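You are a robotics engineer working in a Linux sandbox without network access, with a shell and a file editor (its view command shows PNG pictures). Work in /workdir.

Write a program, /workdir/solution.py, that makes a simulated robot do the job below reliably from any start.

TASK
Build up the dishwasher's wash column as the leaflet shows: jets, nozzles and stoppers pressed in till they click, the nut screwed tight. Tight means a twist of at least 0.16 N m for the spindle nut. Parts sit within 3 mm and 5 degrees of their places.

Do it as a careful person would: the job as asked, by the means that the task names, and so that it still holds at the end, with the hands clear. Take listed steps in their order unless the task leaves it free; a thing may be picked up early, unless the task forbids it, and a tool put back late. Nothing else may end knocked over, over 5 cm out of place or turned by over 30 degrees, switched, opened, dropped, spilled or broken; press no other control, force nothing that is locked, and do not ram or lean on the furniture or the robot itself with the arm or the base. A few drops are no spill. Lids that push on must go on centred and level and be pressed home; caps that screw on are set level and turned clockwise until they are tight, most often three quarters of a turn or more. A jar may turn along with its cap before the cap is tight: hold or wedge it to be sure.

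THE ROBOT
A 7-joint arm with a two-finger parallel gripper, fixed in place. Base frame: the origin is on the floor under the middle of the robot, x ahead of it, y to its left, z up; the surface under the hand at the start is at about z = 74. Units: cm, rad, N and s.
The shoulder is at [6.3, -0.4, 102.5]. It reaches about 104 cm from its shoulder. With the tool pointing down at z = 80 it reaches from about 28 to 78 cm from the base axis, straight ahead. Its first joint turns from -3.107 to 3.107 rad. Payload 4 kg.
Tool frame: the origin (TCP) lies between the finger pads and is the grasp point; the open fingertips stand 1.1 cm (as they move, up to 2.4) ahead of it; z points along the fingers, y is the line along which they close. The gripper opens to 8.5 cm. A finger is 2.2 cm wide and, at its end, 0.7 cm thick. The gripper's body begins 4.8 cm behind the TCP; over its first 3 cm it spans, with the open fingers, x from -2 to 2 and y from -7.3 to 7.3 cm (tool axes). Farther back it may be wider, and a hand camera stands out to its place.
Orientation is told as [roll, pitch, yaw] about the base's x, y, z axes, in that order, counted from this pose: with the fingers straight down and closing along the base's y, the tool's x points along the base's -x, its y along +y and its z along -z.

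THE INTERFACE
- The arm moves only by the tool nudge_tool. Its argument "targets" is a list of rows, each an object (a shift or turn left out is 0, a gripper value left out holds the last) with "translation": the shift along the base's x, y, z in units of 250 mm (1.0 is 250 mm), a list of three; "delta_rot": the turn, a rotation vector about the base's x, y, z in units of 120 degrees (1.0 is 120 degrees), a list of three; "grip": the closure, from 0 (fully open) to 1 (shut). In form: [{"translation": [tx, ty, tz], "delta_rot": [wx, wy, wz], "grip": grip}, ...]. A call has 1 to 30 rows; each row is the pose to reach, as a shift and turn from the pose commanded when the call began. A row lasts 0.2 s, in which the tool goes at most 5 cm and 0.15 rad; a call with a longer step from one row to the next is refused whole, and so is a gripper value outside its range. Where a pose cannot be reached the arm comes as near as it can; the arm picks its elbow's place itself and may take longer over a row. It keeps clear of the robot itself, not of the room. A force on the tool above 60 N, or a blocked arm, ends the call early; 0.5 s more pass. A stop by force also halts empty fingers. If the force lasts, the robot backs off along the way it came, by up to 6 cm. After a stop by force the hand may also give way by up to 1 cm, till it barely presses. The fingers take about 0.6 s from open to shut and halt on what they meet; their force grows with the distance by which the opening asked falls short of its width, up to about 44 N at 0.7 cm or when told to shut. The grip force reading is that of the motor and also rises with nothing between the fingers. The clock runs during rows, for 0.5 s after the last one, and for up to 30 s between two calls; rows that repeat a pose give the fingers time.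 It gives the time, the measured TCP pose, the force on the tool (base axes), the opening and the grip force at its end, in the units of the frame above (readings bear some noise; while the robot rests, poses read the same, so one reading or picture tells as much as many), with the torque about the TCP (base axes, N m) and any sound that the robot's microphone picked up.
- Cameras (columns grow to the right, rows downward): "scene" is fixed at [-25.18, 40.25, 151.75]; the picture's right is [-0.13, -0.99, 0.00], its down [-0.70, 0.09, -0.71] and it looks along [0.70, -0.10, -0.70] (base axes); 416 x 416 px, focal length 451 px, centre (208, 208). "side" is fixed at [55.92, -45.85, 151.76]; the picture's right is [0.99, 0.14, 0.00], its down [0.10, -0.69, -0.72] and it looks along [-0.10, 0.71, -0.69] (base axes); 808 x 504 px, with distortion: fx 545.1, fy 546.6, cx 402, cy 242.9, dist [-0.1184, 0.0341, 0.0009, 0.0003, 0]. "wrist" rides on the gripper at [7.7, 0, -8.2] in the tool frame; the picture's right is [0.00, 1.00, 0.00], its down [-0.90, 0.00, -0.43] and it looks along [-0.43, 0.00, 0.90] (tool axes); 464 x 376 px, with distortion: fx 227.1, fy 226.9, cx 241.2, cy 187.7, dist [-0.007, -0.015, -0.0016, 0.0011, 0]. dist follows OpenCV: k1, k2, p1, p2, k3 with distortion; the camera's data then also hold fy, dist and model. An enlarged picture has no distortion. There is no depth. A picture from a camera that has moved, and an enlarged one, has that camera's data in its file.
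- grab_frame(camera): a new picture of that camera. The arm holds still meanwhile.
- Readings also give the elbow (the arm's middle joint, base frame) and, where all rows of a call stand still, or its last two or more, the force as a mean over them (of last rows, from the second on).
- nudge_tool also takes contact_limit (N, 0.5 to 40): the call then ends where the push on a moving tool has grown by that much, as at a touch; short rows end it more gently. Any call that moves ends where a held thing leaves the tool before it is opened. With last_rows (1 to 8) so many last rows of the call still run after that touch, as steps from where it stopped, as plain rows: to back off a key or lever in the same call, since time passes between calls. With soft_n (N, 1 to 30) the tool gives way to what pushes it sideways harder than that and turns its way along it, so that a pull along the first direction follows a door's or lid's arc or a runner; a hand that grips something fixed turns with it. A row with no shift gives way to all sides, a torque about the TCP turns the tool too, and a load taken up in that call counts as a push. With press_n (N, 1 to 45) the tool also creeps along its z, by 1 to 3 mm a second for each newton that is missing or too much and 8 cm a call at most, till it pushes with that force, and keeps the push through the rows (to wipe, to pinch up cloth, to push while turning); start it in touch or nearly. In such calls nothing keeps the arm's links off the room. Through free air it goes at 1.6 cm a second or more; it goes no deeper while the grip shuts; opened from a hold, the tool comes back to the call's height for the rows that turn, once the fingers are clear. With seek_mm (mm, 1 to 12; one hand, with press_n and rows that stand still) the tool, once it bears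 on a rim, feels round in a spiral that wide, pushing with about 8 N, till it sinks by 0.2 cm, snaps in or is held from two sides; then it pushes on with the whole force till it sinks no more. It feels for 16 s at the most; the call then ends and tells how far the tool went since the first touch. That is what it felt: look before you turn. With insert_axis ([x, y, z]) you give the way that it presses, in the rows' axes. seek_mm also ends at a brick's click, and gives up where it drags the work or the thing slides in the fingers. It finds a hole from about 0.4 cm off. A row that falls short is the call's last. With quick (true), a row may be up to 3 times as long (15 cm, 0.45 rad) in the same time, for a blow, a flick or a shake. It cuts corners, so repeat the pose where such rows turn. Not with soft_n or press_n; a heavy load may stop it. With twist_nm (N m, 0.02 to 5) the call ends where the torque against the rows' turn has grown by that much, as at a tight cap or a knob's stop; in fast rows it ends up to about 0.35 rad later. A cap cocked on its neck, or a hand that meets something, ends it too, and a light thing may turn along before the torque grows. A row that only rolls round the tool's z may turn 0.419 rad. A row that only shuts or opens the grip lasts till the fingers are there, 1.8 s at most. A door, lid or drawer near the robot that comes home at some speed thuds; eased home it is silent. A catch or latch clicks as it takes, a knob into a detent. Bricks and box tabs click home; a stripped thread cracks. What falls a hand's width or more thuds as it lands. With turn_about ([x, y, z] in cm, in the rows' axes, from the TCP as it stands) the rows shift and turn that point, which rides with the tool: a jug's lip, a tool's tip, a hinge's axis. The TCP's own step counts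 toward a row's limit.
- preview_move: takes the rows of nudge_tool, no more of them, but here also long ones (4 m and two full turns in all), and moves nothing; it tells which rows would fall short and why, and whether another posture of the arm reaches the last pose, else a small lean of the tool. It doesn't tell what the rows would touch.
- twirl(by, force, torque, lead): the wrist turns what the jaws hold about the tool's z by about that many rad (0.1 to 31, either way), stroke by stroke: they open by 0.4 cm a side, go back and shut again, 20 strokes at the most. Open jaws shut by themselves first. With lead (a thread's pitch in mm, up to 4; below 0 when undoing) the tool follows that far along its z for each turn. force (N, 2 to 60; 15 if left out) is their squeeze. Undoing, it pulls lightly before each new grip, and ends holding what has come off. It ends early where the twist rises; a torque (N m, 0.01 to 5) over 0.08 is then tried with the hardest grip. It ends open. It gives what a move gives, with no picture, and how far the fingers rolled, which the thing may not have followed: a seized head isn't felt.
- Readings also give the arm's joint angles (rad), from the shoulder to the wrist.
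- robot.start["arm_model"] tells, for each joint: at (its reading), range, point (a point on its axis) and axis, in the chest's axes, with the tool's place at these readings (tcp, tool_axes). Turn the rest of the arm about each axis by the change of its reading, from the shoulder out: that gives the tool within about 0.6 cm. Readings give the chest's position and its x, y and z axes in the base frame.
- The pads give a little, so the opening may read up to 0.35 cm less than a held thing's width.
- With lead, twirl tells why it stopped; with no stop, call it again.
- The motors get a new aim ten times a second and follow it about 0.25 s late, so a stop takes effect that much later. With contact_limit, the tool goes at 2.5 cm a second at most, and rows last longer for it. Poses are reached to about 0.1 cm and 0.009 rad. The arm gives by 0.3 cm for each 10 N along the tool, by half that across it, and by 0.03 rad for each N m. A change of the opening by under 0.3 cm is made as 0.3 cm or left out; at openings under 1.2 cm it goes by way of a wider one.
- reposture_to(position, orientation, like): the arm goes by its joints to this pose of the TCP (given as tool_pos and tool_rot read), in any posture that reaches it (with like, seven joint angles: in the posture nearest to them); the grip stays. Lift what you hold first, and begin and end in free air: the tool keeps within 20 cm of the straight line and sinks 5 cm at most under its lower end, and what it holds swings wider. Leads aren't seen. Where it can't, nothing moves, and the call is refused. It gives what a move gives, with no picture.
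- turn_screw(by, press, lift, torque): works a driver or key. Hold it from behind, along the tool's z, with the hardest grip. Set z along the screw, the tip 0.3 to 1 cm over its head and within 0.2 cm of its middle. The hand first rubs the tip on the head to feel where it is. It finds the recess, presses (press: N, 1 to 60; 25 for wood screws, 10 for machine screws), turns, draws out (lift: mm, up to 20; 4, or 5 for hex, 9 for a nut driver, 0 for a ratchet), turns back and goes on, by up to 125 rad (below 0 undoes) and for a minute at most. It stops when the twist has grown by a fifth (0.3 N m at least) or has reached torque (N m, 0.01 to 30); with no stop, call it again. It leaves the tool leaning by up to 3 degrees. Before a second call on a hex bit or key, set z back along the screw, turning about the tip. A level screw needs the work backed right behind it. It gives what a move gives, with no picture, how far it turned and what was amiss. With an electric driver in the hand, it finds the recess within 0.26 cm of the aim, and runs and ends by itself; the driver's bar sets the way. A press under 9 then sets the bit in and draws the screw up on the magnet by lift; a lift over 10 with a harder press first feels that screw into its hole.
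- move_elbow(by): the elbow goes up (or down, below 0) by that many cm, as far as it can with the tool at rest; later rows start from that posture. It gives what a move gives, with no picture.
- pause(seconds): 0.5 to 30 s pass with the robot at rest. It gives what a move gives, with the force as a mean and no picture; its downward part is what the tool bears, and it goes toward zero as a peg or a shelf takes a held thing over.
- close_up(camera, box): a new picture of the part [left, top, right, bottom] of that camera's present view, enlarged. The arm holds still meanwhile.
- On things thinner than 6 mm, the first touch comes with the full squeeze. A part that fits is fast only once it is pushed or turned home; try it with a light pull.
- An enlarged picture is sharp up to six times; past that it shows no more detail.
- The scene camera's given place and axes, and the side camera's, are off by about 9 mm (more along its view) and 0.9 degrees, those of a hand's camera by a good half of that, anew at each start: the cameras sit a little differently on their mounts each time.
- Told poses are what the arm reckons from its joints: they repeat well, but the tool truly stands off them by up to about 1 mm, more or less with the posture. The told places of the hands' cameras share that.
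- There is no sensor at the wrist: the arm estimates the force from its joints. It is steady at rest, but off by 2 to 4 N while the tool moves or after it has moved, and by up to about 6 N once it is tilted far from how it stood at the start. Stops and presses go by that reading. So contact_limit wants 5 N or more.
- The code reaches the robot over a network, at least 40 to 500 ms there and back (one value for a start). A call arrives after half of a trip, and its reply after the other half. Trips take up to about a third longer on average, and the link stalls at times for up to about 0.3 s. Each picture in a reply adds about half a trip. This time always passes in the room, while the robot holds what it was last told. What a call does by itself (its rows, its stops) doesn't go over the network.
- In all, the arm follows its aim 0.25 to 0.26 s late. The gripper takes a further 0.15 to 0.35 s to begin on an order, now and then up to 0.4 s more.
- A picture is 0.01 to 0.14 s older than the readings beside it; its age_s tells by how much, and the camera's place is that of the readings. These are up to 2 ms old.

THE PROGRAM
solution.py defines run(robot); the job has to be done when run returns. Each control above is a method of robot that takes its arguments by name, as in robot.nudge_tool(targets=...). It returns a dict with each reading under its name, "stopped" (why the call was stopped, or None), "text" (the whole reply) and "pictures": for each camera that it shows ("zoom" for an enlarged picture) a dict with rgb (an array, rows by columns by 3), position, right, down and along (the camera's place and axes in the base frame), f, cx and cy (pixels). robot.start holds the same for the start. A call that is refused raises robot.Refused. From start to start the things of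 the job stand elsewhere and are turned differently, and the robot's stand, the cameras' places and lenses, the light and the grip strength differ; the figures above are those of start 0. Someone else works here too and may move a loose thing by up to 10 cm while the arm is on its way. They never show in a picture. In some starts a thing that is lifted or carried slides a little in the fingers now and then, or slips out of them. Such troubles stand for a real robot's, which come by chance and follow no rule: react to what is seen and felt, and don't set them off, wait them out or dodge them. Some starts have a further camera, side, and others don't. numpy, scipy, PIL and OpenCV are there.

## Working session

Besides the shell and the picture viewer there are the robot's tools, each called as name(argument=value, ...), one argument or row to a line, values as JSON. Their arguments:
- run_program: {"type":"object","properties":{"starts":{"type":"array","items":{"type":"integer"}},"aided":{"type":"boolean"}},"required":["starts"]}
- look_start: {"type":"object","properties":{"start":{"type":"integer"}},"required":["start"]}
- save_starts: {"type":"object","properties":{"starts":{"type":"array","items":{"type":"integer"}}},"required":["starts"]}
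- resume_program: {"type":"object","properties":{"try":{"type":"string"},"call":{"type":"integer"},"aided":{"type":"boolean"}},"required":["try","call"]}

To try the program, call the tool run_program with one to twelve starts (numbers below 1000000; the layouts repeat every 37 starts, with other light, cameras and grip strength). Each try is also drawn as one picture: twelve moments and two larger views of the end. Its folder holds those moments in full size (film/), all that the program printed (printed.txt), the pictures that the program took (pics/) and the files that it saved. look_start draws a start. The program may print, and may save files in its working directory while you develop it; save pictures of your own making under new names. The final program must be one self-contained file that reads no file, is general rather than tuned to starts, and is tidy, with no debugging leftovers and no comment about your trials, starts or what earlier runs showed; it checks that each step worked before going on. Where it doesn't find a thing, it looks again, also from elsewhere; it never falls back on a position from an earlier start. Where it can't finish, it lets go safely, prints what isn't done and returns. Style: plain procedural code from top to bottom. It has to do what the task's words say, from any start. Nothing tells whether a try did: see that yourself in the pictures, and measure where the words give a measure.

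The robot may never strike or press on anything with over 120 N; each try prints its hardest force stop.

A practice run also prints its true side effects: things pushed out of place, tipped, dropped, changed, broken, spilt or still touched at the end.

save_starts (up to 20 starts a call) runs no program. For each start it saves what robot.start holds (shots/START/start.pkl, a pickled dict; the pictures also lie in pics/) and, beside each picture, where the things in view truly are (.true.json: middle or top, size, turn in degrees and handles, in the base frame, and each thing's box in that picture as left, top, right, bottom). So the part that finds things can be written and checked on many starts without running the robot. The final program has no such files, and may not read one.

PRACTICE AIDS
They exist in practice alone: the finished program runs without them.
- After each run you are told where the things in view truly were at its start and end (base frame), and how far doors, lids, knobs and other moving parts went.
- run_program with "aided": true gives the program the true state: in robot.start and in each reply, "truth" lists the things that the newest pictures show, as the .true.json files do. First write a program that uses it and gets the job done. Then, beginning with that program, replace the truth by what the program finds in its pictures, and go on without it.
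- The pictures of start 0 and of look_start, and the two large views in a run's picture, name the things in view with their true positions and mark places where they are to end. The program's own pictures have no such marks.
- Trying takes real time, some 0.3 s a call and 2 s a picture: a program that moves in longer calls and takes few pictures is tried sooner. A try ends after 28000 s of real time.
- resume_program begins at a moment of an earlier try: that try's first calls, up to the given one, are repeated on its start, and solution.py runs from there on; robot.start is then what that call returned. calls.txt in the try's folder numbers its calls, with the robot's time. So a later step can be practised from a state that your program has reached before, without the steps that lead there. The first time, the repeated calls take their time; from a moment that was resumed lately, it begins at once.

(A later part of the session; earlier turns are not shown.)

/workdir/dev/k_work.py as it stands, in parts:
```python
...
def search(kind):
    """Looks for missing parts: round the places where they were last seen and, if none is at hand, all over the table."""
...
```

View /workdir/m.png

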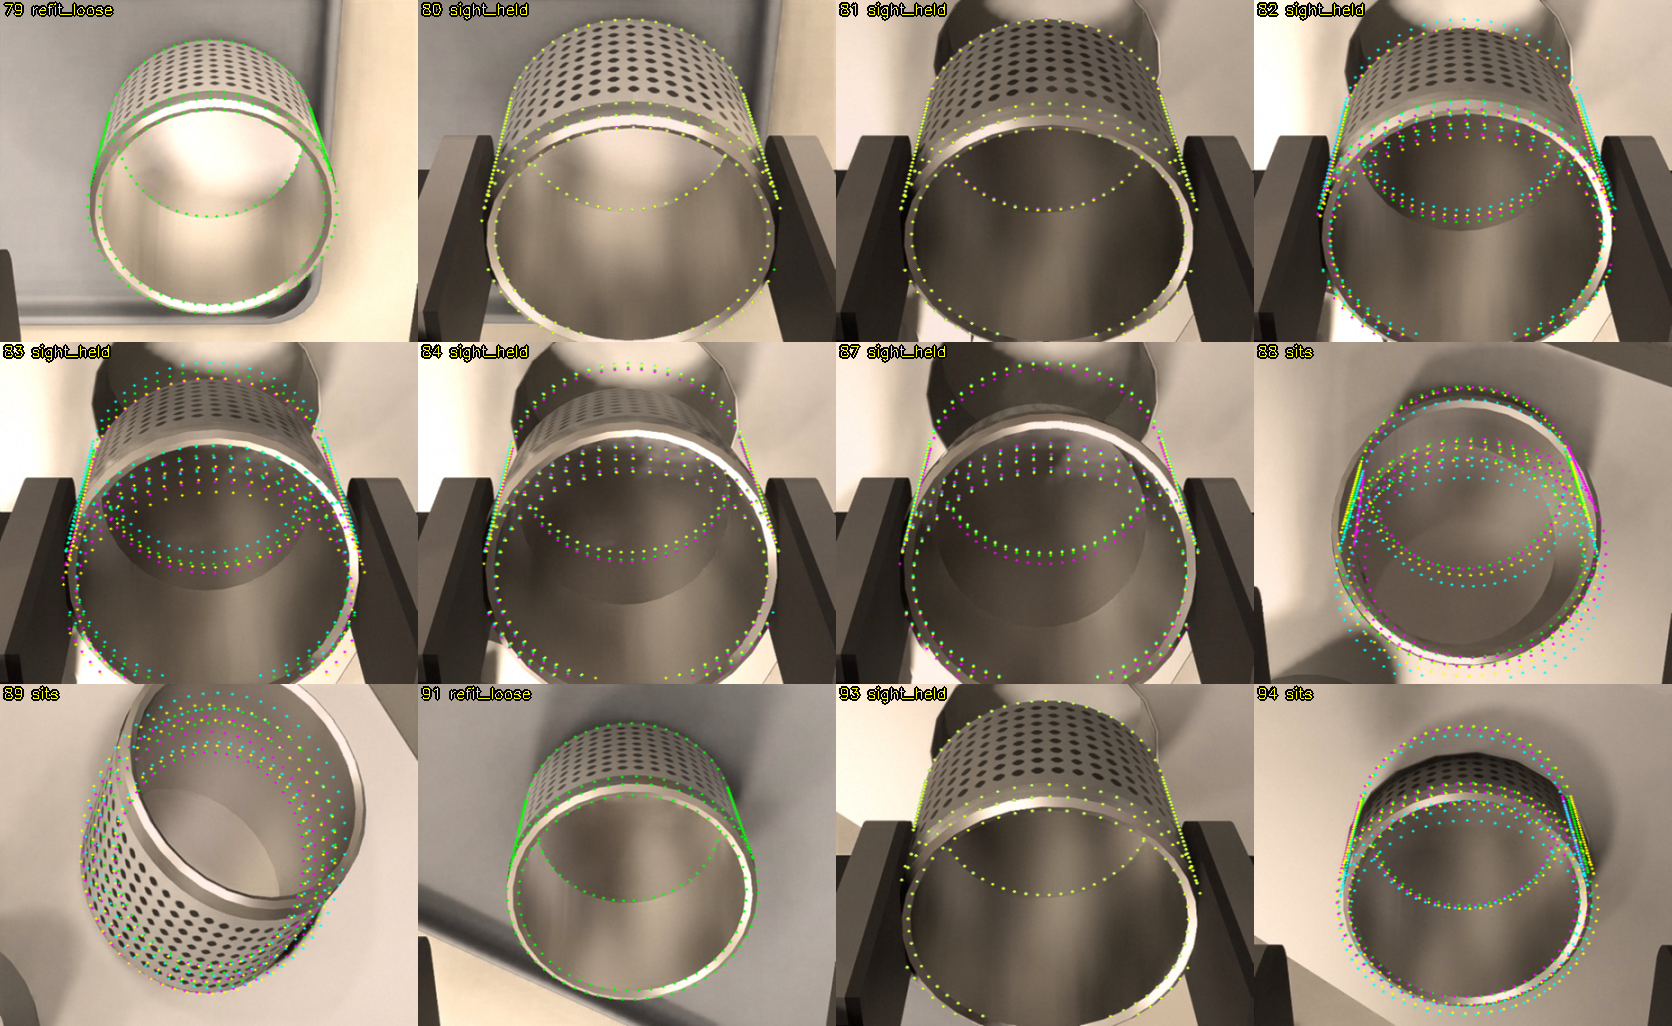

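```bash
cd /workdir/runs; python3 - <<'E'
import glob,re
from collections import Counter
C=Counter()
for d in sorted(glob.glob('0[34]*_start*')):
    if int(d[:3])<31: continue
    try: L=open(d+'/out.txt').read().split('\n')
    except: continue
    kind=None; cur=None
    for l in L:
        m=re.search(r'MOUNT (.*)',l)
        if m: kind=m.group(1)
        if kind=='cup':
            if ' seat [' in l and 'plan' not in l: cur=[l]
            elif cur is not None:
                cur.append(l)
                if ' fed ' in l or 'SETBACK' in l:
                    n=sum('held d' in x for x in cur); C[n, 'fed' in l]+=1
                    h=re.search(r'fed (h \S+|NO)',l)
                    if n>1 or not h or h.group(1)=='NO' or float(h.group(1)[2:])>0.5:
                        print(d, cur[0][10:90]); 
                        for x in cur[1:]: print('      ',x[10:130])
                    cur=None
print(C)
E
```

```text
032_start77   seat [ 6.2  1.2 -2.2] lean 1 head -29 short 0.14
           held d [ 0.03  0.   -0.02] y -0.01 0 [0.56, 0.48] #114
          .feel_in 7 p [58.0, 25.96, 80.9] F [-1.0, -0.5, 0.1] w 4.29 32.00 stop stopped in row 8: the force on the tool change
          seek  | stopped in row 2: it sank and bears again, or is held from two sides; the commanded pose is now the measured 
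          fed h 1.21 sag 0.00 
032_start85   seat [-6.2  1.2 -2.2] lean 11 head 69 short 0.21
           held d [ 0.    0.   -0.08] y -0.01 -0 [0.53, 0.62] #86
          fed h 0.53 sag 0.00 
033_start75   seat [ 6.2  1.2 -2.2] lean 11 head 105 short 0.14
           held d [-0.01  0.    0.01] y -0.01 -0 [0.73, 0.72] #86
          .feel_in 7 p [44.67, 13.07, 80.76] F [3.0, -2.0, -0.5] w 4.28 35.80 stop stopped in row 8: the force on the tool chan
          seek  | stopped in row 2: it sank and bears again, or is held from two sides; the commanded pose is now the measured 
          fed h 0.99 sag 0.00 
035_start75   seat [ 6.2  1.2 -2.2] lean 11 head 105 short 0.08
           held d [-0.02  0.    0.02] y -0.00 0 [0.75, 0.71] #4
          .feel_in 7 p [44.7, 13.05, 80.79] F [2.0, -1.8, 0.0] w 4.28 35.60 stop stopped in row 8: the force on the tool change
          seek  | stopped in row 2: it sank and bears again, or is held from two sides; the commanded pose is now the measured 
          seek  [44.98, 12.8, 80.14]
           held d [-0.04  0.    0.09] y 0.00 0 [0.38, 0.34] #5
          .feel_in 7 p [44.57, 13.12, 80.83] F [0.4, 0.2, 0.6] w 4.28 35.10 stop stopped in row 8: the force on the tool change
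          seek  | stopped in row 2: it sank and bears again, or is held from two sides; the commanded pose is now the measured 
          seek  [45.0, 12.55, 79.88]
           held d [0.55 0.   0.19] y -0.14 -0 [0.28, 0.34] #6
       !! SETBACK in feel_in the cup has slid in the fingers [45.29 12.37 82.72] w 4.17 [-0.061, 0.623, -0.34, 1.855, 0.035, 0.
035_start75   seat [ 6.2  1.2 -2.2] lean 11 head 105 short 0.01
           held d [-0.05  0.   -0.02] y 0.01 -0 [0.36, 0.32] #7
          .feel_in 7 p [44.87, 12.61, 80.04] F [1.0, -1.7, -1.0] w 4.17 30.30 stop stopped in row 3: the force on the tool chan
          seek  | stopped in row 2: it sank and bears again, or is held from two sides; the commanded pose is now the measured 
          seek  [45.03, 12.59, 79.88]
           held d [-0.05  0.   -0.02] y 0.01 -0 [0.35, 0.37] #8
          .feel_in 7 p [44.87, 12.61, 80.05] F [1.1, -1.3, 0.7] w 4.17 29.90 stop stopped in row 3: the force on the tool chang
          seek  | stopped in row 2: it sank and bears again, or is held from two sides; the commanded pose is now the measured 
          seek  [44.98, 12.53, 79.87]
           held d [-0.01  0.   -0.06] y 0.02 0 [0.3, 0.32] #9
          .feel_in 7 p [44.61, 12.94, 80.51] F [-0.3, -0.5, 1.2] w 4.11 30.90 stop stopped in row 3: the force on the tool chan
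          seek  | stopped in row 2: it sank and bears again, or is held from two sides; the commanded pose is now the measured 
          seek  [44.97, 12.61, 79.88]
           held d [-0.04  0.   -0.05] y 0.01 0 [0.33, 0.35] #10
          .feel_in 7 p [44.95, 12.55, 79.92] F [-0.4, 0.7, 0.7] w 4.11 30.40 stop stopped in row 3: the force on the tool chang
          seek  | stopped in row 2: it sank and bears again, or is held from two sides; the commanded pose is now the measured 
          seek  [44.9, 12.45, 79.9]
           held d [-0.08  0.    0.01] y 0.01 0 [0.36, 0.32] #11
          .feel_in 7 p [45.03, 12.81, 80.7] F [-0.8, -1.8, 1.6] w 4.11 31.10 stop stopped in row 8: the force on the tool chang
          seek  | stopped in row 2: it sank and bears again, or is held from two sides; the commanded pose is now the measured 
          seek  [44.99, 12.59, 79.88]
           held d [-0.1   0.    0.06] y 0.01 0 [0.33, 0.37] #12
          .feel_in 7 p [44.81, 12.45, 80.02] F [3.5, 0.8, 0.2] w 4.11 30.90 stop stopped in row 3: the force on the tool change
          seek  [44.97, 12.53, 79.87]
          seek  [44.99, 12.55, 79.86]
          fed NO 
035_start75   seat [ 6.2  1.2 -2.2] lean 71 head 105 short 0.18
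           held d [ 0.12  0.   -0.28] y 0.02 -0 [0.32, 0.46] #20
       !! SETBACK in feel_in the cup has slid in the fingers [45.23 12.19 82.31] w 4.23 [-0.4, 1.227, -0.342, 1.34, -0.496, 1.5
037_start114   seat [-6.2  1.2 -2.2] lean 20 head -61 short 0.19
           held d [ 0.09  0.   -0.08] y -0.00 0 [0.68, 0.68] #86
          .feel_in 7 p [48.61, 34.58, 81.01] F [1.4, 0.1, 2.0] w 4.08 42.90 stop stopped in row 8: the force on the tool change
          fed h 1.78 sag 0.00 
037_start115   seat [-6.2  1.2 -2.2] lean 0 head 26 short 0.07
           held d [ 0.01  0.   -0.02] y 0.01 0 [0.59, 0.59] #81
          .feel_in 7 p [40.48, 43.55, 80.89] F [-2.7, -0.5, 1.1] w 4.29 31.90 stop stopped in row 8: the force on the tool chan
          fed h 1.79 sag 0.00 
037_start120   seat [ 6.2  1.2 -2.2] lean -0 head -77 short 0.16
           held d [0.09 0.   0.4 ] y -0.01 0 [0.29, 0.58] #86
       !! SETBACK in feel_in the cup has slid in the fingers [42.58 22.69 82.68] w 4.07 [0.808, 0.592, 0.372, 1.88, -0.314, 0.7
037_start122   seat [ 6.2  1.2 -2.2] lean 0 head 20 short 0.20
           held d [ 0.03  0.   -0.05] y 0.01 -0 [0.58, 0.57] #83
          .feel_in 7 p [48.45, 44.64, 80.69] F [0.7, 0.2, -0.2] w 4.28 30.90 stop stopped in row 8: the force on the tool chang
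          fed h 1.73 sag 0.00 
041_start30   seat [-6.2  1.2 -2.2] lean 20 head -67 short 0.17
          .feel_in  p [44.51, 59.17, 84.16] F [-2.0, -0.1, -2.3] w 1.85 2.50 stop stopped in row 5: the held thing left the too
       !! SETBACK in travel stopped in row 5: the held thing left the tool; the commanded pose is now the measured one [44.56 5
046_start34   seat [ 6.2  1.2 -2.2] lean -1 head -3 short 0.14
           held d [-0.03  0.    0.02] y 0.02 -0 [0.69, 0.7] #81
          .feel_in 7 p [47.48, 36.43, 80.83] F [-0.8, 0.7, 0.1] w 4.09 32.70 stop stopped in row 8: the force on the tool chang
           held d [-0.02  0.    0.02] y 0.02 -0 [0.57, 0.72] #82
          .feel_in 7 p [47.41, 36.34, 80.84] F [-0.5, 0.7, 1.9] w 4.09 32.00 stop stopped in row 8: the force on the tool chang
           held d [-0.03  0.    0.02] y 0.02 -0 [0.69, 0.69] #83
          fed h 0.19 sag 0.00 
046_start62   seat [-6.2  1.2 -2.2] lean -1 head -29 short 0.14
           held d [-0.03  0.    0.03] y 0.00 -0 [0.65, 0.66] #81
          .feel_in 7 p [44.59, -29.75, 80.86] F [1.0, -4.7, 2.3] w 4.28 32.60 stop stopped in row 8: the force on the tool chan
           held d [-0.    0.    0.01] y 0.01 -0 [0.34, 0.37] #82
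          .feel_in 7 p [44.53, -29.46, 81.07] F [1.2, -2.2, 0.8] w 4.28 32.80 stop stopped in row 7: the force on the tool chan
           held d [-0.05  0.    0.06] y 0.01 -0 [0.23, 0.27] #83
          .feel_in 7 p [44.71, -29.79, 80.84] F [-0.7, -2.1, 2.3] w 4.28 32.40 stop stopped in row 8: the force on the tool cha
           held d [-0.07  0.    0.07] y 0.01 -0 [0.23, 0.22] #84
          .feel_in 7 p [44.6, -29.69, 80.88] F [2.2, -2.0, 1.5] w 4.28 32.60 stop stopped in row 8: the force on the tool chang
           held d [-0.    0.   -0.02] y -0.01 0 [0.25, 0.18] #85
          .feel_in 7 p [44.98, -29.64, 80.75] F [-0.1, -2.6, 2.2] w 4.28 32.40 stop stopped in row 8: the force on the tool cha
           held d [-0.02  0.    0.03] y 0.02 -0 [0.22, 0.17] #86
          .feel_in 7 p [44.5, -29.16, 81.03] F [0.6, -2.8, 3.8] w 4.28 32.80 stop stopped in row 7: the force on the tool chang
           held d [-0.04  0.    0.04] y 0.02 -0 [0.28, 0.25] #87
          .feel_in 7 p [44.89, -30.29, 80.02] F [0.0, -2.2, 1.1] w 4.25 31.80 stop stopped in row 3: the force on the tool chan
          fed h 0.95 sag 0.00 
Counter({(1, True): 189, (1, False): 2, (3, False): 1, (6, True): 1, (0, False): 1, (3, True): 1, (7, True): 1})
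```

```bash
cd /workdir/dev; cat b_geom.py c_pic.py e_cal.py f_look.py
```

```text
# ---------------------------------------------------------------- geometry

def wrap(angle):
    return (angle + np.pi) % (2 * np.pi) - np.pi


def unit(vector):
    return vector / np.linalg.norm(vector, axis=-1, keepdims=True)


def flat(angle):
    return np.array([np.cos(angle), np.sin(angle), 0.0])


def bearing(vector):
    return np.arctan2(vector[1], vector[0])


def apart(first, second):
    """The distance between points as seen from above."""
    return np.linalg.norm(np.subtract(first, second)[..., :2], axis=-1)


def turned(vector):
    return Rotation.from_rotvec(vector).as_matrix()


def turn_between(first, second):
    return Rotation.from_matrix(second @ first.T).as_rotvec()


def frame_along(axis):
    """A rotation whose z is the given axis."""
    side = unit(np.cross([1, 0, 0] if abs(axis[2]) > 0.7 else UP, axis))
    return np.stack([side, np.cross(axis, side), axis], 1)


def circle(x, y, z, radius, count=32):
    """Edge samples, each a point and its tangent."""
    a = (np.arange(count) + 0.5) * 2 * np.pi / count
    return np.stack([x + radius * np.cos(a), y + radius * np.sin(a), z + 0 * a, -np.sin(a), np.cos(a), 0 * a], 1)


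def segment(start, end, spacing):
    start, run = np.array(start, float), np.subtract(end, start)
    count = max(2, int(np.linalg.norm(run) / spacing))
    return np.hstack([start + np.outer((np.arange(count) + 0.5) / count, run), np.tile(unit(run), (count, 1))])


def rectangle(length, width, z, spacing=0.5, x=0.0, y=0.0):
    corners = [(x + a * length / 2, y + b * width / 2, z) for a, b in ((-1, -1), (1, -1), (1, 1), (-1, 1))]
    return np.vstack([segment(corners[i - 1], corners[i], spacing) for i in range(4)])


def placed(edges, pos, rot):
    return np.hstack([edges[:, :3] @ rot.T + pos, edges[:, 3:] @ rot.T])


def inside_part(kind, points):
    """Which points, in a turned part's own frame, lie in its material."""
    if ('section', kind) not in state:
        section = np.zeros((400, 150), np.uint8)
        cv2.fillPoly(section, [np.int32(np.round(np.array(PROFILE[kind]) * 50 + [0, 150]))], 1)
        state['section', kind] = cv2.erode(section, np.ones((3, 3), np.uint8)) > 0
    r = np.clip(np.hypot(points[..., 0], points[..., 1]) * 50 + 0.5, 0, 149).astype(int)
    return state['section', kind][np.clip(points[..., 2] * 50 + 150.5, 0, 399).astype(int), r]


def outline(kind, eye):
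    """The edges of a thing that show from the point eye, both in the thing's own frame."""
    if kind == 'column':
        return np.vstack([rectangle(*BLOCK[:2], 0), circle(*BUNG_WELL, 0, BUNG_WELL_RADIUS, 24),
                          circle(0, 0, BOSS_HEIGHT, 1.7, 24), circle(0, 0, SPINDLE_HEIGHT, 0.5, 16)]
                         + [circle(x, y, 0, CUP_WELL_RADIUS, 40) for x, y in CUP_WELLS])
    if kind in TRAY:
        tray = TRAY[kind]
        return np.vstack([rectangle(tray['rack'][1], 2.4, 1.0, x=tray['rack'][0])] + [circle(x, 0, 1.0, r, 12) for x, r in tray['holes']]
                         + [rectangle(0.8, 4.4, 0.8, x=x, y=tray['rests']) for x in (-11, 11)])
    if kind in ARM:
        arm = ARM[kind]
        radius, height = arm['hub']
        rim = rectangle(arm['length'], arm['width'], 0, 0.3)
        return np.vstack([rim[np.abs(rim[:, 0]) > radius + 0.5], circle(0, 0, height, radius), circle(0, 0, height, 0.67, 20)]
                         + [circle(side * x, 0, 0, r, 20) for x, r in arm['holes'] for side in (-1, 1)])
    profile = PROFILE[kind]
    steep = eye[2] > 1.2 * np.hypot(eye[0], eye[1])
    edges = [circle(0, 0, z, r, int(16 + 20 * r)) for (r, z), (_, below) in zip(profile, np.roll(profile, 1, 0))
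             if r > 0 and (not 0 < z - below < 0.2 or z < 0 and steep)]
    for (r0, z0), (r1, z1) in zip(profile, profile[1:]):
        if z1 - z0 > 0.25:
            cosine = (r0 + (r1 - r0) * (eye[2] - z0) / (z1 - z0)) / max(np.hypot(eye[0], eye[1]), 1e-6)
            for side in (-1, 1) if abs(cosine) < 1 else ():
                way = flat(bearing(eye) + side * np.arccos(cosine))
                edges.append(segment(r0 * way + z0 * UP, r1 * way + z1 * UP, 0.1))
    edges = np.vstack(edges)
    sight = edges[:, None, :3] + (0.08 + 5.2 * np.linspace(0, 1, 60)[:, None] ** 1.4) * unit(eye - edges[:, :3])[:, None]
    return edges[~inside_part(kind, sight).any(1)]


# ---------------------------------------------------------------- pictures

def told_pose(picture):
    left, _, right = np.linalg.svd(np.stack([picture['right'], picture['down'], picture['along']], 1))
    return np.array(picture['position'], float), left @ right


def corrected(view, error):
    """The view with its camera's told place put right by the error of its mount."""
    pos, rot = view['told']
    return dict(view, pos=pos + rot @ error[:3], rot=rot @ turned(error[3:]))


def project(view, points):
    local = (np.asarray(points, float) - view['pos']) @ view['rot']
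    depth = np.maximum(local[..., 2], 1e-3)
    return np.stack([view['cx'] - 0.5 + view['f'] * local[..., 0] / depth,
                     view['cy'] - 0.5 + view['f'] * local[..., 1] / depth], -1)


def sight_lines(view, pixels):
    x, y = np.moveaxis((np.asarray(pixels, float) + 0.5 - [view['cx'], view['cy']]) / view['f'], -1, 0)
    return unit(np.stack([x, y, np.ones_like(x)], -1) @ view['rot'].T)


def on_level(view, pixels, z):
    rays = sight_lines(view, pixels)
    return view['pos'] + rays * ((z - view['pos'][2]) / rays[..., 2])[..., None]


def in_picture(view, pixels, margin=0):
    height, width = view['rgb'].shape[:2]
    return np.all((pixels >= margin) & (pixels <= [width - 1 - margin, height - 1 - margin]), -1)


def sample(image, pixels):
    pixels = np.clip(pixels, -9, 9999).astype(np.float32)
    return cv2.remap(image, pixels[..., 0], pixels[..., 1], cv2.INTER_LINEAR)


def pixels_and_normals(view, edges):
    pixels = project(view, edges[:, :3])
    along = unit(project(view, edges[:, :3] + 0.01 * edges[:, 3:]) - pixels + 1e-9)
    return pixels, along[:, ::-1] * [1, -1]


def snap(view, edges, reach, shift=0):
    """For each edge sample: the picture's nearest clear edge, its normal and a weight."""
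    pixels, normals = pixels_and_normals(view, edges)
    pixels = pixels + shift
    steps = np.arange(-int(reach) - 3, int(reach) + 4)
    strip = sum(sample(view['smooth'], pixels[:, None] + steps[:, None] * normals[:, None] + aside * (normals[:, ::-1] * [-1, 1])[:, None])
                for aside in (-1.5, 0, 1.5)) / 3
    slope = np.linalg.norm(strip[:, 2:] - strip[:, :-2], axis=-1) / 2
    middle, steps = slope[:, 1:-1], steps[2:-2]
    merit = np.sqrt(middle) * (middle >= slope[:, :-2]) * (middle > slope[:, 2:]) * np.exp(-0.5 * (steps / reach) ** 2)
    best, rows = merit.argmax(1), np.arange(len(edges))
    before, peak, after = (slope[rows, best + k] for k in range(3))
    offset = steps[best] + np.clip(0.5 * (before - after) / np.minimum(before - 2 * peak + after, -1e-6), -0.5, 0.5)
    weight = np.clip((peak - 1.0) / 3, 0, 1) * (merit.max(1) > 0) * in_picture(view, pixels, reach + 4)
    return pixels + offset[:, None] * normals, normals, weight


def best_shift(view, edges, reach, stride=2):
    """The shift in the picture that lays the edge samples best on its edges, and how well (0 to 1)."""
    if ('grain', stride) not in view:
        soft = cv2.GaussianBlur(view['smooth'], (0, 0), 0.5 * stride)
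        dx, dy = (cv2.Sobel(soft, cv2.CV_32F, *order)[::stride, ::stride] / 8 for order in ((1, 0), (0, 1)))
        scale = (dx * dx + dy * dy).sum(-1) + 4
        view['grain', stride] = np.dstack([(dx * dx - dy * dy).sum(-1) / scale, 2 * (dx * dy).sum(-1) / scale])
    pixels, normals = pixels_and_normals(view, edges)
    count = int(reach / stride)
    cells = np.round(pixels / stride).astype(int)
    grain = cv2.copyMakeBorder(view['grain', stride], *[2 * count] * 4, cv2.BORDER_CONSTANT)
    total = np.zeros((2 * count + 1, 2 * count + 1), np.float32)
    for (x, y), (nx, ny) in zip(cells + count, normals):
        patch = grain[y:y + 2 * count + 1, x:x + 2 * count + 1]
        if min(x, y) >= 0 and patch.shape[:2] == total.shape:
            total += patch[..., 0] * np.float32(nx * nx - ny * ny) + patch[..., 1] * np.float32(2 * nx * ny)
    y, x = np.unravel_index(total.argmax(), total.shape)
    return stride * np.array([x - count, y - count]), total.max() / len(edges)


def behind_fingers(view, points):
    """Which points the fingers hide in a picture of the hand's camera."""
    pos, rot = view['hand']
    eye, local = (view['pos'] - pos) @ rot, (points - pos) @ rot
    hidden = np.zeros(len(points), bool)
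    for low, high in hand_boxes(view['width'], 0.3)[:FINGER_BOXES]:
        near, far = np.sort([(low - 0.04 - eye) / (local - eye + 1e-9), (high + 0.04 - eye) / (local - eye + 1e-9)], 0)
        hidden |= near.max(1) < np.minimum(far.min(1), 1)
    return hidden


def seen_edges(view, kind, pos, rot, hidden=None):
    """The edge samples of a thing that show in the view, in the thing's own frame."""
    edges = outline(kind, (view['pos'] - pos) @ rot)
    points = edges[:, :3] @ rot.T + pos
    keep = ~behind_fingers(view, points) & in_picture(view, project(view, points), 6)
    return edges[keep if hidden is None else keep & ~hidden(view, edges[:, :3])]


def fit(views, kind, pos, rot, play, reaches=(5, 3, 2, 2), axes=np.eye(3), shifts=None, hidden=None, slack=1e-4):
    """Lays a thing's outline on the edges in the views.

    play tells how far it may be from the given pose, in shifts along and turns about the axes, and
    slack how far each camera may be off. Returns the pose and the share of the outline that the pictures bear out.
    """
    stiffness = 1 / np.r_[play, [slack] * 2 * len(views)] ** 2
    change, start_pos, start_rot, share = np.zeros(len(stiffness)), pos, rot, 0.0

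    def aside(number):
        return views[number]['rot'][:, :2] @ change[6 + 2 * number:8 + 2 * number]

    for index, reach in enumerate(reaches):
        marks = []
        for number, view in enumerate(views):
            edges = seen_edges(view, kind, pos, rot, hidden)
            if len(edges) > 4:
                shift = shifts[number] if shifts and index == 0 else 0
                marks.append((number, edges[:, :3], *snap(view, placed(edges, pos + aside(number), rot), reach, shift)))
        if not marks:
            return pos, rot, 0.0
        for tolerance in (20 * reach if shifts and index == 0 else reach, reach / 2, reach / 3):
            rows, errors = [], []
            for number, points, found, normals, _ in marks:
                view, lever = views[number], points @ rot.T
                pixels = project(view, pos + aside(number) + lever)
                slope = np.stack([((project(view, pos + aside(number) + lever + 0.01 * way) - pixels) * normals).sum(1) * 100 for way in axes.T], 1)
                rows.append(np.hstack([slope, np.cross(lever @ axes, slope), np.kron(np.eye(len(views))[number], slope @ axes.T @ view['rot'][:, :2])]))
                errors.append(((found - pixels) * normals).sum(1))
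            rows, errors, clear = np.vstack(rows), np.concatenate(errors), np.concatenate([m[4] for m in marks])
            weights = 0.3 * clear / (1 + (errors / tolerance) ** 2) ** 2
            change += np.linalg.solve(rows.T @ (weights[:, None] * rows) + np.diag(stiffness), rows.T @ (weights * errors) - stiffness * change)
            pos, rot = start_pos + axes @ change[:3], turned(axes @ change[3:6]) @ start_rot
        share = np.mean(clear * (np.abs(errors) < 1.2))
    return pos, rot, share


# ---------------------------------------------------------------- calibration

def pad_edges(view, side):
    """The outline of one open pad's flank, which the hand's camera sees."""
    edges = np.vstack([segment((1.1, side * 4.4, 0.82), (1.1, side * 4.85, 0.82), 0.02)]
                      + [segment((1.1, side * y, 0.65), (1.1, side * y, -1.3), 0.1) for y in (4.435, 4.935)])
    return placed(edges, *view['hand'])


def solve_camera(pad_views, column_views, pos, yaw):
    """The hand camera's mounting error and the column's pose, from pictures of the pads and of the column.

    The column's height is taken as known. Returns the error, x, y and yaw in one vector, and the share of the edges that they fit.
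    """
    guess = np.r_[state['camera error'], pos[:2], yaw]

    def outlines(x):
        column = placed(outline('column', None), np.r_[x[6:8], pos[2]], turned(x[8] * UP))
        return ([(view, pad_edges(view, side), 2.0) for view, side in pad_views]
                + [(view, column, 1.0) for view in column_views])

    def misses(x, marks):
        return np.concatenate([((project(corrected(view, x[:6]), edges[:, :3]) - found) * normals).sum(1) * weight * trust
                               for (view, edges, trust), (found, normals, weight) in zip(outlines(x), marks)] + [x[:3], x[3:6] * 60])

    for index, reach in enumerate((5, 4, 4, 3, 2, 2)):
        marks = []
        for view, edges, trust in outlines(guess):
            view = corrected(view, guess[:6])
            marks.append(snap(view, edges, reach, best_shift(view, edges, view['f'] / (8 if trust > 1 else 15))[0] if index < 2 else 0))
        result = least_squares(misses, guess, args=(marks,), loss='soft_l1' if index < 2 else 'cauchy', x_scale='jac')
        guess = result.x
    return guess, np.mean(np.abs(result.fun[result.fun != 0]) < 1.2)


# ---------------------------------------------------------------- telling how a part lies

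def colour_mask(rgb, kind):
    """How much each pixel has of a part's colour, from 0 to 1."""
    r, g, b = np.moveaxis(rgb.astype(np.float32), -1, 0)
    share = {'jet': lambda: (b - np.maximum(r, 0.75 * g + 0.25 * r)) / (b + 20) - 0.22,
             'stopper': lambda: (r - g - 1.5 * np.abs(g - b)) / (r + 20) - 0.27,
             'bung': lambda: (g - np.maximum(r, 1.15 * b)) / (g + 20) - 0.14,
             'nozzle': lambda: (np.minimum(r, 1.15 * g) - b - np.maximum(r - 1.5 * g, 0)) / (r + 20) - 0.36}['nozzle' if kind == 'bush' else kind]()
    return np.clip(share * 8 + 0.5, 0, 1)


def middle_of(kind):
    return (PROFILE[kind][0][1] + max(z for _, z in PROFILE[kind])) / 2


def centre_of(thing):
    return thing['pos'] + (middle_of(thing['kind']) * thing['rot'][:, 2] if thing['kind'] in PROFILE else 0)


def silhouette_shift(view, kind, pos, rot, reach, stride=4):
    """The shift in the picture that lays a coloured part's silhouette best on its colour, and how well (0 to 1)."""
    if ('colour', kind) not in view:
        mask = cv2.resize(colour_mask(view['smooth'], kind), None, fx=1 / stride, fy=1 / stride, interpolation=cv2.INTER_AREA)
        view['colour', kind] = cv2.copyMakeBorder(mask, *[200] * 4, cv2.BORDER_CONSTANT)
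    rims = [(project(view, circle(0, 0, z, r, 16)[:, :3] @ rot.T + pos) + 0.5) / stride - 0.5 for r, z in PROFILE[kind]]
    low, high = np.floor(np.min(rims, (0, 1))).astype(int) - 6, np.ceil(np.max(rims, (0, 1))).astype(int) + 7
    shape = np.zeros((high - low)[::-1], np.uint8)
    for pair in zip(rims, rims[1:]):
        cv2.fillConvexPoly(shape, cv2.convexHull(np.int32((np.vstack(pair) - low) * 16)), 1, shift=4)
    border, count = cv2.dilate(shape, np.ones((11, 11), np.uint8)) - shape, min(int(reach / stride), 80)
    patch = view['colour', kind][max(low[1] + 200 - count, 0):high[1] + 200 + count, max(low[0] + 200 - count, 0):high[0] + 200 + count]
    if patch.shape != (shape.shape[0] + 2 * count, shape.shape[1] + 2 * count):
        return np.zeros(2), 0.0
    inner, outer = (cv2.matchTemplate(patch, part.astype(np.float32), cv2.TM_CCORR) for part in (shape, border))
    overlap = inner / (shape.sum() + np.maximum(outer, 0))
    y, x = np.unravel_index(overlap.argmax(), overlap.shape)
    return stride * np.array([x - count, y - count]), overlap.max()


def match(view, kind, pos, rot, reach):
    """The shift in the picture, of up to reach cm, at which a thing is best seen, and how well."""
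    reach = reach * view['f'] / np.linalg.norm(pos - view['pos'])
    if kind in COLOURED:
        return silhouette_shift(view, kind, pos, rot, reach)
    edges = seen_edges(view, kind, pos, rot)
    return best_shift(view, placed(edges, pos, rot), reach) if len(edges) > 8 else (np.zeros(2), 0.0)


def identify(views, kind, centre, reach):
    """Tries the ways that a turned part may rest near the centre. Returns the thing and its outline's share.

    The closed end of a cup or a stopper shows only edges that the other end has too, so it needs the better share.
    A cup's outline may catch on the wrong one of two edges, so it is also tried turned over, nearer and farther.
    """
    def sighted(middle, axis, within):
        pos, rot = middle - middle_of(kind) * axis, frame_along(axis)
        shifts, scores = zip(*[match(view, kind, pos, rot, within) for view in views])
        return np.mean(scores), shifts, pos, rot

    def best_of(trials):
        fits.extend(fit(views, kind, pos, rot, [reach] * 3 + [0.2] * 3, (7, 5, 3, 2, 2), shifts=shifts, slack=0.03) for _, shifts, pos, rot in trials)
        pos, rot, share = max(fits, key=lambda trial: trial[2] + {'cup': 0.07, 'stopper': -0.115}.get(kind, 0) * trial[1][2, 2])
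        return dict(kind=kind, pos=pos, rot=rot), share

    sides, fits = [1] if kind in TWO_SIDED else [1, -1], []
    plain = [side * axis for side in sides for axis in [UP, *map(flat, np.arange(0, np.pi, np.pi / (24 if kind == 'cup' else 12)))]]
    slanted = [unit(flat(a) + rise * UP) for a in np.arange(0, 2 * np.pi, np.pi / 9) for rise in (-2.5, -1, -0.4, 0.4, 1, 2.5)]
    for axes in (plain, slanted):
        trials = sorted((sighted(centre, axis, reach) for axis in axes), key=lambda trial: -trial[0])
        part, share = best_of(trials[:3] + [trial for trial in trials[3:] if abs(trial[3][2, 2]) > 0.99])
        for _ in range(2 if kind == 'cup' else 0):
            middle, sight = centre_of(part), unit(centre_of(part) - views[-1]['pos'])
            part, share = best_of([sighted(middle + step * sight, side * part['rot'][:, 2], 0.2) for side in sides for step in (-0.5, 0, 0.5)])
        if share > 0.75:
            break
    return part, share
```

```bash
cd /workdir/dev; cat lib.py; cat h_find.py
```

```text
import glob
for f in sorted(glob.glob('/workdir/dev/[a-y]_*.py')): exec(compile(open(f).read(),f,'exec'))
from mont import mont, load, sm
from vis0 import truth, grid
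np.set_printoptions(precision=3,suppress=True,linewidth=170)
def old_view(d):
    state.update(pos=d['p'],rot=d['R'],width=d['width']); return d
def draw(v,m,s=2,im=None,col=(255,0,255)):
    if im is None: im=cv2.resize(v['rgb'],None,fx=s,fy=s,interpolation=cv2.INTER_CUBIC)
    for u in project(v,m[:,:3]):
        if np.abs(u).max()<5000: cv2.circle(im,tuple(int(round(x)) for x in ((u+0.5)*s-0.5)*16),14,col,-1,cv2.LINE_AA,4)
    return im


# ---------------------------------------------------------------- finding things from above

def free_of_fingers(view):
    """A mask of the part of a picture that the hand leaves free."""
    mask = np.zeros(view['rgb'].shape[:2], np.uint8)
    mask[2:-2, 2:-2] = 1
    pos, rot = view['hand']
    for box in hand_boxes(view['width'])[:FINGER_BOXES] + [[-0.3], [0.3]]:
        corners = np.stack(np.meshgrid(*box.T), -1).reshape(-1, 3)
        cv2.fillConvexPoly(mask, cv2.convexHull(np.int32(np.clip(project(view, corners @ rot.T + pos), -9999, 9999))), 0)
    return mask


def laid_flat(view, image, grid, level):
    """An image of the view laid on the grid at this height."""
    lens = np.array([[view['f'], 0, view['cx'] - 0.5], [0, view['f'], view['cy'] - 0.5], [0, 0, 1]])
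    plane = np.c_[np.eye(3, 2) * grid['cell'], np.r_[grid['corner'], level] - view['pos']]
    return cv2.warpPerspective(image, lens @ view['rot'].T @ plane, grid['size'], flags=cv2.INTER_LINEAR | cv2.WARP_INVERSE_MAP)


def fused(views, grid, level, picture, finish=lambda image: image):
    """The mean over the views of what picture makes of each, laid on the grid."""
    total, count = 0.0, 0.0
    for view in views:
        seen = cv2.erode(laid_flat(view, free_of_fingers(view), grid, level), np.ones((5, 5), np.uint8)).astype(np.float32)
        if seen.any():
            total = total + np.atleast_3d(finish(laid_flat(view, picture(view), grid, level))) * seen[..., None]
            count = count + seen
    return np.zeros(grid['size'] + (2,), np.float32) + total / np.atleast_3d(count + 0.2).astype(np.float32)


def edge_directions(image):
    """Where an image has edges, as the cosine and sine of twice their direction."""
    dx, dy = (cv2.Sobel(image, cv2.CV_32F, *order) / 8 for order in ((1, 0), (0, 1)))
    xx, yy, xy = (cv2.transform(product, np.ones((1, 3))) for product in (dx * dx, dy * dy, dx * dy))
    return np.dstack([(xx - yy) / (xx + yy + 25), 2 * xy / (xx + yy + 25)])


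def peaks(score, grid, level, least, spacing):
    """The places of a map's highest values, best first, each with its cell."""
    size = 2 * int(spacing / grid['cell']) + 1
    rows, columns = np.nonzero((score >= cv2.dilate(score, np.ones((size, size), np.uint8))) & (score > least))
    return [(np.r_[grid['corner'] + grid['cell'] * np.array([x, y]), level], (y, x))
            for _, y, x in sorted(zip(-score[rows, columns], rows, columns))]


def spot(views, grid, edges, level, yaws=(0.0,), least=0.25, spacing=1.5):
    """Where a flat outline shows at this height. Returns (score, place, yaw) for each find, best first."""
    def soft(view):
        return cv2.GaussianBlur(view['smooth'], (0, 0), 0.4 * grid['cell'] * view['f'] / (view['pos'][2] - level))

    directions = cv2.split(fused(views, grid, level, soft, edge_directions))
    best, best_yaw = np.full(grid['size'], -1, np.float32), np.zeros(grid['size'])
    half = int(np.hypot(*edges[:, :2].T).max() / grid['cell']) + 2
    for yaw in yaws:
        x, y, _, along_x, along_y, _ = placed(edges, 0, turned(yaw * UP)).T
        kernels = np.zeros((2, 2 * half + 1, 2 * half + 1), np.float32)
        for kernel, values in zip(kernels, (along_y ** 2 - along_x ** 2, -2 * along_x * along_y)):
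            np.add.at(kernel, tuple(np.round(np.array([y, x]) / grid['cell']).astype(int) + half), values / len(edges))
        score = sum(cv2.filter2D(part, -1, kernel, borderType=cv2.BORDER_CONSTANT) for part, kernel in zip(directions, kernels))
        best_yaw[score > best] = yaw
        best = np.maximum(best, score)
    return [(best[cell], place, best_yaw[cell]) for place, cell in peaks(best, grid, level, least, spacing)]


def stereo_points(views):
    """The points in space on which the first view agrees with the others."""
    def local_mean(image):
        return cv2.blur(image, (7, 7))

    first, greys = views[0], [cv2.GaussianBlur(view['rgb'].astype(np.float32).mean(-1), (0, 0), 0.8) for view in views]
    lenses = [np.array([[view['f'], 0, view['cx'] - 0.5], [0, view['f'], view['cy'] - 0.5], [0, 0, 1]]) for view in views]
    mean = local_mean(greys[0])
    spread = local_mean(greys[0] ** 2) - mean ** 2
    nearness = np.linspace(1 / 110, 1 / 14, 80)
    likeness = np.zeros((len(nearness), *mean.shape), np.float32)
    for layer, near in zip(likeness, nearness):
        for view, grey, lens in zip(views[1:], greys[1:], lenses[1:]):
            plane = view['rot'].T @ (first['rot'] + near * np.outer(first['pos'] - view['pos'], UP))
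            other = cv2.warpPerspective(grey, lens @ plane @ np.linalg.inv(lenses[0]), mean.shape[::-1], flags=cv2.INTER_LINEAR | cv2.WARP_INVERSE_MAP)
            other_mean = local_mean(other)
            layer += (local_mean(other * greys[0]) - mean * other_mean) / np.sqrt((spread + 1) * (local_mean(other ** 2) - other_mean ** 2 + 1)) / 2
    best = likeness.argmax(0)
    rows, columns = np.nonzero((likeness.max(0) > 0.85) & (best > 0) & (best < len(nearness) - 1) & (free_of_fingers(first) > 0))
    curves, best = likeness[:, rows, columns], best[rows, columns]
    before, peak, after = (curves[best + k, np.arange(len(best))] for k in (-1, 0, 1))
    sure = peak - np.where(np.abs(np.arange(len(nearness))[:, None] - best) > 3, curves, -1).max(0) > 0.12
    depth = 1 / np.interp(best + 0.5 * (before - after) / (before - 2 * peak + after - 1e-6), np.arange(len(nearness)), nearness)
    rays = sight_lines(first, np.stack([columns, rows], 1))
    return (first['pos'] + rays * (depth / (rays @ first['rot'][:, 2]))[:, None])[sure]
```

```bash
cd /workdir/dev; cat i_survey.py
```

```text
# ---------------------------------------------------------------- surveying the table

def put_camera(eye, heading, lean):
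    rot = attitude(heading, lean)
    travel(eye - rot @ CAMERA, rot, FULL_WIDTH)


def straighten_arm():
    """Takes the hand high over the table, and the arm into the posture with the elbow up."""
    move(np.r_[state['pos'][:2], max(state['pos'][2], state['table'] + 36)])
    angle = azimuth(state['pos'])
    pos, heading = polar(50, angle, state['table'] + 38), angle + np.sign(state['reply']['joint angles'][6]) * np.pi / 2
    try:
        act('reposture_to', position=pos.tolist(), orientation=[0.0, 0.0, float(wrap(heading + np.pi))], like=posture(pos, attitude(heading)).tolist())
    except Setback:
        act('move_elbow', by=20)


def survey(middle, spread, radius=58.0):
    """Pictures of the table from an arc high over it."""
    angles, side = middle + np.linspace(spread, -spread, round(spread / 0.13) + 1), np.copysign(1, state['reply']['joint angles'][6])
    views = []
    for angle in angles if azimuth(state['pos']) > middle else angles[::-1]:
        put_camera(polar(radius, angle, state['table'] + 45), angle + side * np.pi / 2, 0.25)
        views += [picture_of(polar(reach, angle + side * 3.3 / reach, state['table']), 44) for reach in (42, 78)]
    return views


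def stereo_views(angle):
    """Three pictures of the far side of the table, taken a little apart."""
    put_camera(polar(56, angle, state['table'] + 45), angle, 0.75)
    pos, rot = state['aim']
    views = []
    for offset in ([0, 0, 0], [0, 3.5, 0], [3.2, 0, 1.5]):
        expect(move(pos + rot @ offset))
        views.append(picture_of(state['pos'] + state['rot'] @ [-10, 0, 30], np.inf))
    return views


def feel_block(column):
    """The height of the column's block, felt with the fingertips near one of its corners."""
    high, corner = state['aim'][0][2], column['pos'] + column['rot'] @ [7.5, -4.5, 0]
    heading = min(bearing(corner - column['pos']) + np.pi / 4 * np.array([1, 3, 5, 7]), key=lambda a: abs(wrap(a - azimuth(corner))))
    travel(np.r_[corner[:2], high], attitude(heading), 0)
    shift((corner[2] + tip_reach(0) + 3 - high) * UP)
    heights = [column['pos'][2] + 3]
    for _ in range(4):
        shift((column['pos'][2] - 3 + tip_reach(0) - state['pos'][2]) * UP, step=0.15, contact_limit=5)
        heights.append(state['pos'][2] - tip_reach(0))
        shift(0.6 * UP)
        if abs(heights[-1] - heights[-2]) < 0.06:
            break
    shift((high - state['pos'][2]) * UP)
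    return heights[-1]


def calibrate(column, views):
    """Finds the error of the hand camera's mount and the column's exact pose. Returns whether that worked."""
    pad_views, column_views = [], [view for view in views if in_picture(view, project(view, column['pos']))]
    for turn in (-2.2, -0.75, 0.75, 2.2):
        put_camera(column['pos'] + 30 * UP + 4.7 * flat(azimuth(column['pos']) + turn), azimuth(column['pos']) + turn, 0.0)
        column_views.append(picture_of(column['pos'], 30))
        if abs(turn) > 1:
            pad_views += [(picture_of(state['pos'] + state['rot'] @ [0.5, side * 4.55, 1.0], 6), side) for side in (-1, 1)]
    height = feel_block(column)
    found, share = solve_camera(pad_views, column_views, np.r_[column['pos'][:2], height], bearing(column['rot'][:, 0]))
    if share > 0.75:
        state['camera error'], state['table'] = found[:6], height - BLOCK[2]
        column.update(pos=np.r_[found[6:8], height], rot=turned(found[8] * UP))
    return share > 0.75


def map_clutter():
    """Notes the height of the large things on the table that are no part of the job."""
    room, table, points = state['room'], state['table'], state['points']
    state['clutter'] = np.full(room['size'], table, np.float32)
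    known = value_at(room, room_map(state['things'], 1.2), points)
    state['points'] = points = points[(points[:, 2] > table + 1.8) & (known < np.maximum(points[:, 2] - 5, table + 0.1))]
    _, voxels, counts = np.unique(np.floor(points / 1.2), axis=0, return_inverse=True, return_counts=True)
    points = points[counts[voxels.ravel()] >= 8]
    x, y = np.clip(cells_of(room, points) + 0.5, 0, room['size'][0] - 1).astype(int).T
    heights = state['clutter'].copy()
    np.maximum.at(heights, (y, x), np.where(points[:, 2] > table + 22, table + 34, points[:, 2] + 0.5))
    heights = cv2.morphologyEx(heights, cv2.MORPH_CLOSE, disc(room, 2.0))
    heights = np.minimum(heights, cv2.medianBlur(heights, 5) + 6)
    _, labels, sizes, _ = cv2.connectedComponentsWithStats(np.uint8(heights > table + 1))
    area = sizes[labels, cv2.CC_STAT_AREA] * room['cell'] ** 2
    state['clutter'] = np.where(area < 30, np.float32(table), heights)
    state['bulky'] = cv2.erode(np.uint8((area > 120) & (heights > table + 6.5)), disc(room, 0.8))


def find_tray(views, kind):
    """The tray of this kind, or None. The rests for its arm lie on the side away from the column."""
    centre, trials = state['column']['pos'], [(None, None, 0.0)]
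    edges = np.vstack([outline(kind, None), rectangle(*TRAY_SIZE, 0)])
    for _, place, yaw in spot(views, window(centre, 64, 0.4), edges, state['table'] + 1.2, np.radians(np.arange(0, 360, 2)), 0.3, 8)[:4]:
        if not any(thing['kind'] in TRAY and apart(thing['pos'], place) < 20 for thing in state['things']):
            yaw += 0 if (place - centre) @ flat(yaw + np.pi / 2) * TRAY[kind]['rests'] > 0 else np.pi
            trials.append(fit(views, kind, np.r_[place[:2], state['table'] + TRAY_FLOOR], turned(yaw * UP), [0.5, 0.5, 0.01, 1e-4, 1e-4, 0.03], (7, 5, 3, 2)))
    pos, rot, share = max(trials, key=lambda trial: trial[2])
    return dict(kind=kind, pos=pos, rot=rot) if share > 0.4 else None


def candidates(views, kind, fallen=False):
    """Places and yaws at which the survey's pictures may show a thing of this kind, best first."""
    table, centre = state['table'], state['column']['pos']
    if kind in ARM:
        edges = outline(kind, None)
        finds = spot(views, window(centre, 64, 0.3), edges[edges[:, 2] == 0], table + 1.0 + ARM[kind]['depth'], np.radians(np.arange(0, 180, 2)), 0.3, 3)
        return [(place, yaw) for _, place, yaw in finds]
    grid, radius, top = window(centre, 64, 0.2), max(r for r, _ in PROFILE[kind]), max(z for _, z in PROFILE[kind])
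    if kind in COLOURED:
        level = table + (3.0 if kind == 'bung' and not fallen else 1.1)
        colour = fused(views, grid, level, lambda view: colour_mask(view['smooth'], kind))[..., 0]
        score = cv2.GaussianBlur(colour, (0, 0), 2) - 1.5 * cv2.blur(colour, (41, 41))
        return [(place, 0.0) for place, _ in peaks(score, grid, level, 0.12, 0.8)]
    if fallen:
        finds = spot(views, grid, rectangle(top, 2 * radius, 0, 0.1), table + 0.3 + radius, np.radians(np.arange(0, 180, 10)))
        return [(place, yaw) for _, place, yaw in finds]
    finds = spot(views, grid, np.vstack([circle(0, 0, 0, r, int(40 * r)) for r, z in PROFILE[kind] if z == top]), table + 0.3 + top)
    return [(place - top / 2 * UP, 0.0) for _, place, _ in finds]


def explained(kind, place):
    """Whether a known thing stands at the place and could have been taken for one of this kind."""
    if value_at(state['room'], state['bulky'], place):
        return True
    for thing in state['things']:
        local = (place - thing['pos']) @ thing['rot']
        if thing['kind'] in (*TRAY, 'spindle'):
            alike = False
        elif thing['kind'] in ARM:
            alike = kind not in COLOURED and abs(local[0]) < 16 and abs(local[1]) < 1.3 and (kind not in ARM or not thing.get('mounted'))
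        elif thing['kind'] == 'column':
            alike = kind not in COLOURED and local[2] < 0.3 and min(apart(local, well) for well in [(0, 0, 0), (*BUNG_WELL, 0), *[(*xy, 0) for xy in CUP_WELLS]]) < 1.5
        else:
            alike = (kind not in ARM and apart(place, centre_of(thing)) < 0.4 + max(r for r, _ in PROFILE[thing['kind']])
                     and (kind not in COLOURED or kind == thing['kind'] or (kind, thing['kind']) == ('nozzle', 'bush')))
        if alike:
            return True
    return False


def look_at(point, span, across=None):
    """A close picture of a point, as nearly from above as the arm and the room allow, or well across the view given."""
    heights, sights = room_map(state['things'], 2.0), room_map(state['things'], 0.0)
    now, now_rot = state['aim']
    options = []
    for distance in (max(21, 1.5 * span), max(29, 1.5 * span + 8)):
        for heading in azimuth(point) + np.arange(-6, 7) * 0.4:
            for lean, slant in ((0, 0), (0, -0.55), (0.3, 0), (0.55, 0.05), (0.55, 0.55), (0.85, 0.35), (0.85, 0.85)):
                rot, sight = attitude(heading, lean), attitude(heading, slant)[:, 2]
                pos = point - distance * sight - rot @ CAMERA
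                if strain(pos, rot) > 0.8 or headroom(state['room'], heights, np.vstack(underside(FULL_WIDTH, lean)) @ rot.T + pos) < 2:
                    continue
                angle = slant if across is None else np.arccos(np.clip(sight @ unit(point - across['pos']), -1, 1)) - 0.6
                hidden = headroom(state['room'], sights, point - np.outer(np.arange(4, distance, 0.4), sight)) < 0
                turn = abs(wrap(heading - azimuth(pos)) - wrap(heading_of(now_rot) - azimuth(now))) + abs(lean - lean_of(now_rot))
                options.append((4 * abs(angle) + abs(slant) + 2 * hidden + strain(pos, rot) + 0.2 * turn + 0.05 * distance, pos, rot))
    if not options:
        return None
    travel(*min(options, key=lambda option: option[0])[1:], None if state['held'] else FULL_WIDTH)
    return picture_of(point, span)


def gap_under(part):
    """How far a part seems to float over the table, tray, column or arm under it."""
    grid = window(part['pos'], 5, 0.05)
    under = cv2.erode(tops_of(grid, [thing for thing in state['things'] if thing['kind'] not in PROFILE]), disc(grid, 0.2))
    gaps = [headroom(grid, under, placed(circle(0, 0, z, r), part['pos'], part['rot'])[:, :3]) for r, z in PROFILE[part['kind']] if r > 0]
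    return min([gap for gap in gaps if gap > -0.35], default=np.inf)


def rested(part):
    """The part, set down on what lies under it. Pictures tell its height less well than that does."""
    gap = gap_under(part)
    return dict(part, pos=part['pos'] - (gap if gap < 0.45 else 0) * UP)


def right_shade(part, views):
    """Whether a part is as light, dark or brassy as it should be; that tells the rings, the bush and the nut apart."""
    if part['kind'] not in TWO_SIDED:
        return True
    radius, height = np.max(PROFILE[part['kind']], 0)
    body = np.vstack([circle(0, 0, share * height, r) for r, share in ((0.85, 1), (radius - 0.15, 1), (radius - 0.1, 0.5), (radius - 0.1, 0.25))])
    colours = [sample(view['smooth'], project(view, placed(body, part['pos'], part['rot'])[None, :, :3]))[0] for view in views]
    light = [np.median(colour[:, 0]) / np.percentile(view['smooth'][..., 0], 60) for colour, view in zip(colours, views)]
    brass = max(np.mean(colour_mask(colour, 'bush') > 0.3) for colour in colours) > 0.12
    return {'bush': brass, 'ring': max(light) > 0.9 and not brass, 'nut': min(light) < 1.05 and not brass}[part['kind']]


def examine(kind, place, yaw, views):
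    """The thing of this kind at the place, seen closely, or None if there is none."""
    pos, rot = place, turned(yaw * UP)
    close = [look_at(place, 20 if kind in ARM else 9)]
    close += [look_at(place, 20 if kind in ARM else 9, close[0])] if close[0] else []
    close = [view for view in close if view]
    if not close:
        return None
    if kind in ARM:
        trials = [fit(close + views, kind, pos, rot @ turned([0, pitch, 0]), [0.5, 0.5, 0.5, 0.02, 0.05, 0.05], (9, 7, 5, 3, 2)) for pitch in (-0.08, 0, 0.08)]
        pos, rot, share = max(trials, key=lambda trial: trial[2])
        return dict(kind=kind, pos=pos, rot=rot) if share > 0.3 else None
    part, share = identify(close, kind, place, 1.8)
    if kind in TWO_SIDED and part['rot'][2, 2] < 0:
        part.update(pos=part['pos'] + 2 * middle_of(kind) * part['rot'][:, 2], rot=part['rot'] * [1, -1, -1])
    if share < (0.7 if gap_under(part) > 0.45 else 0.58 if kind == 'cup' else 0.5) or explained(kind, centre_of(part)) or not right_shade(part, close):
        return None
    return rested(part)


def missing(kind):
    return COUNT[kind] - sum(thing['kind'] == kind for thing in state['things'])


def find_in(views, kind, fallen=False, tries=3):
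    """Adds what is missing of a kind to the known things, as far as the survey's pictures lead to it."""
    for place, yaw in candidates(views, kind, fallen) if missing(kind) else []:
        if missing(kind) and tries and not explained(kind, place):
            thing = examine(kind, place, yaw, views)
            state['things'] += [thing] if thing else []
            tries -= not thing
```

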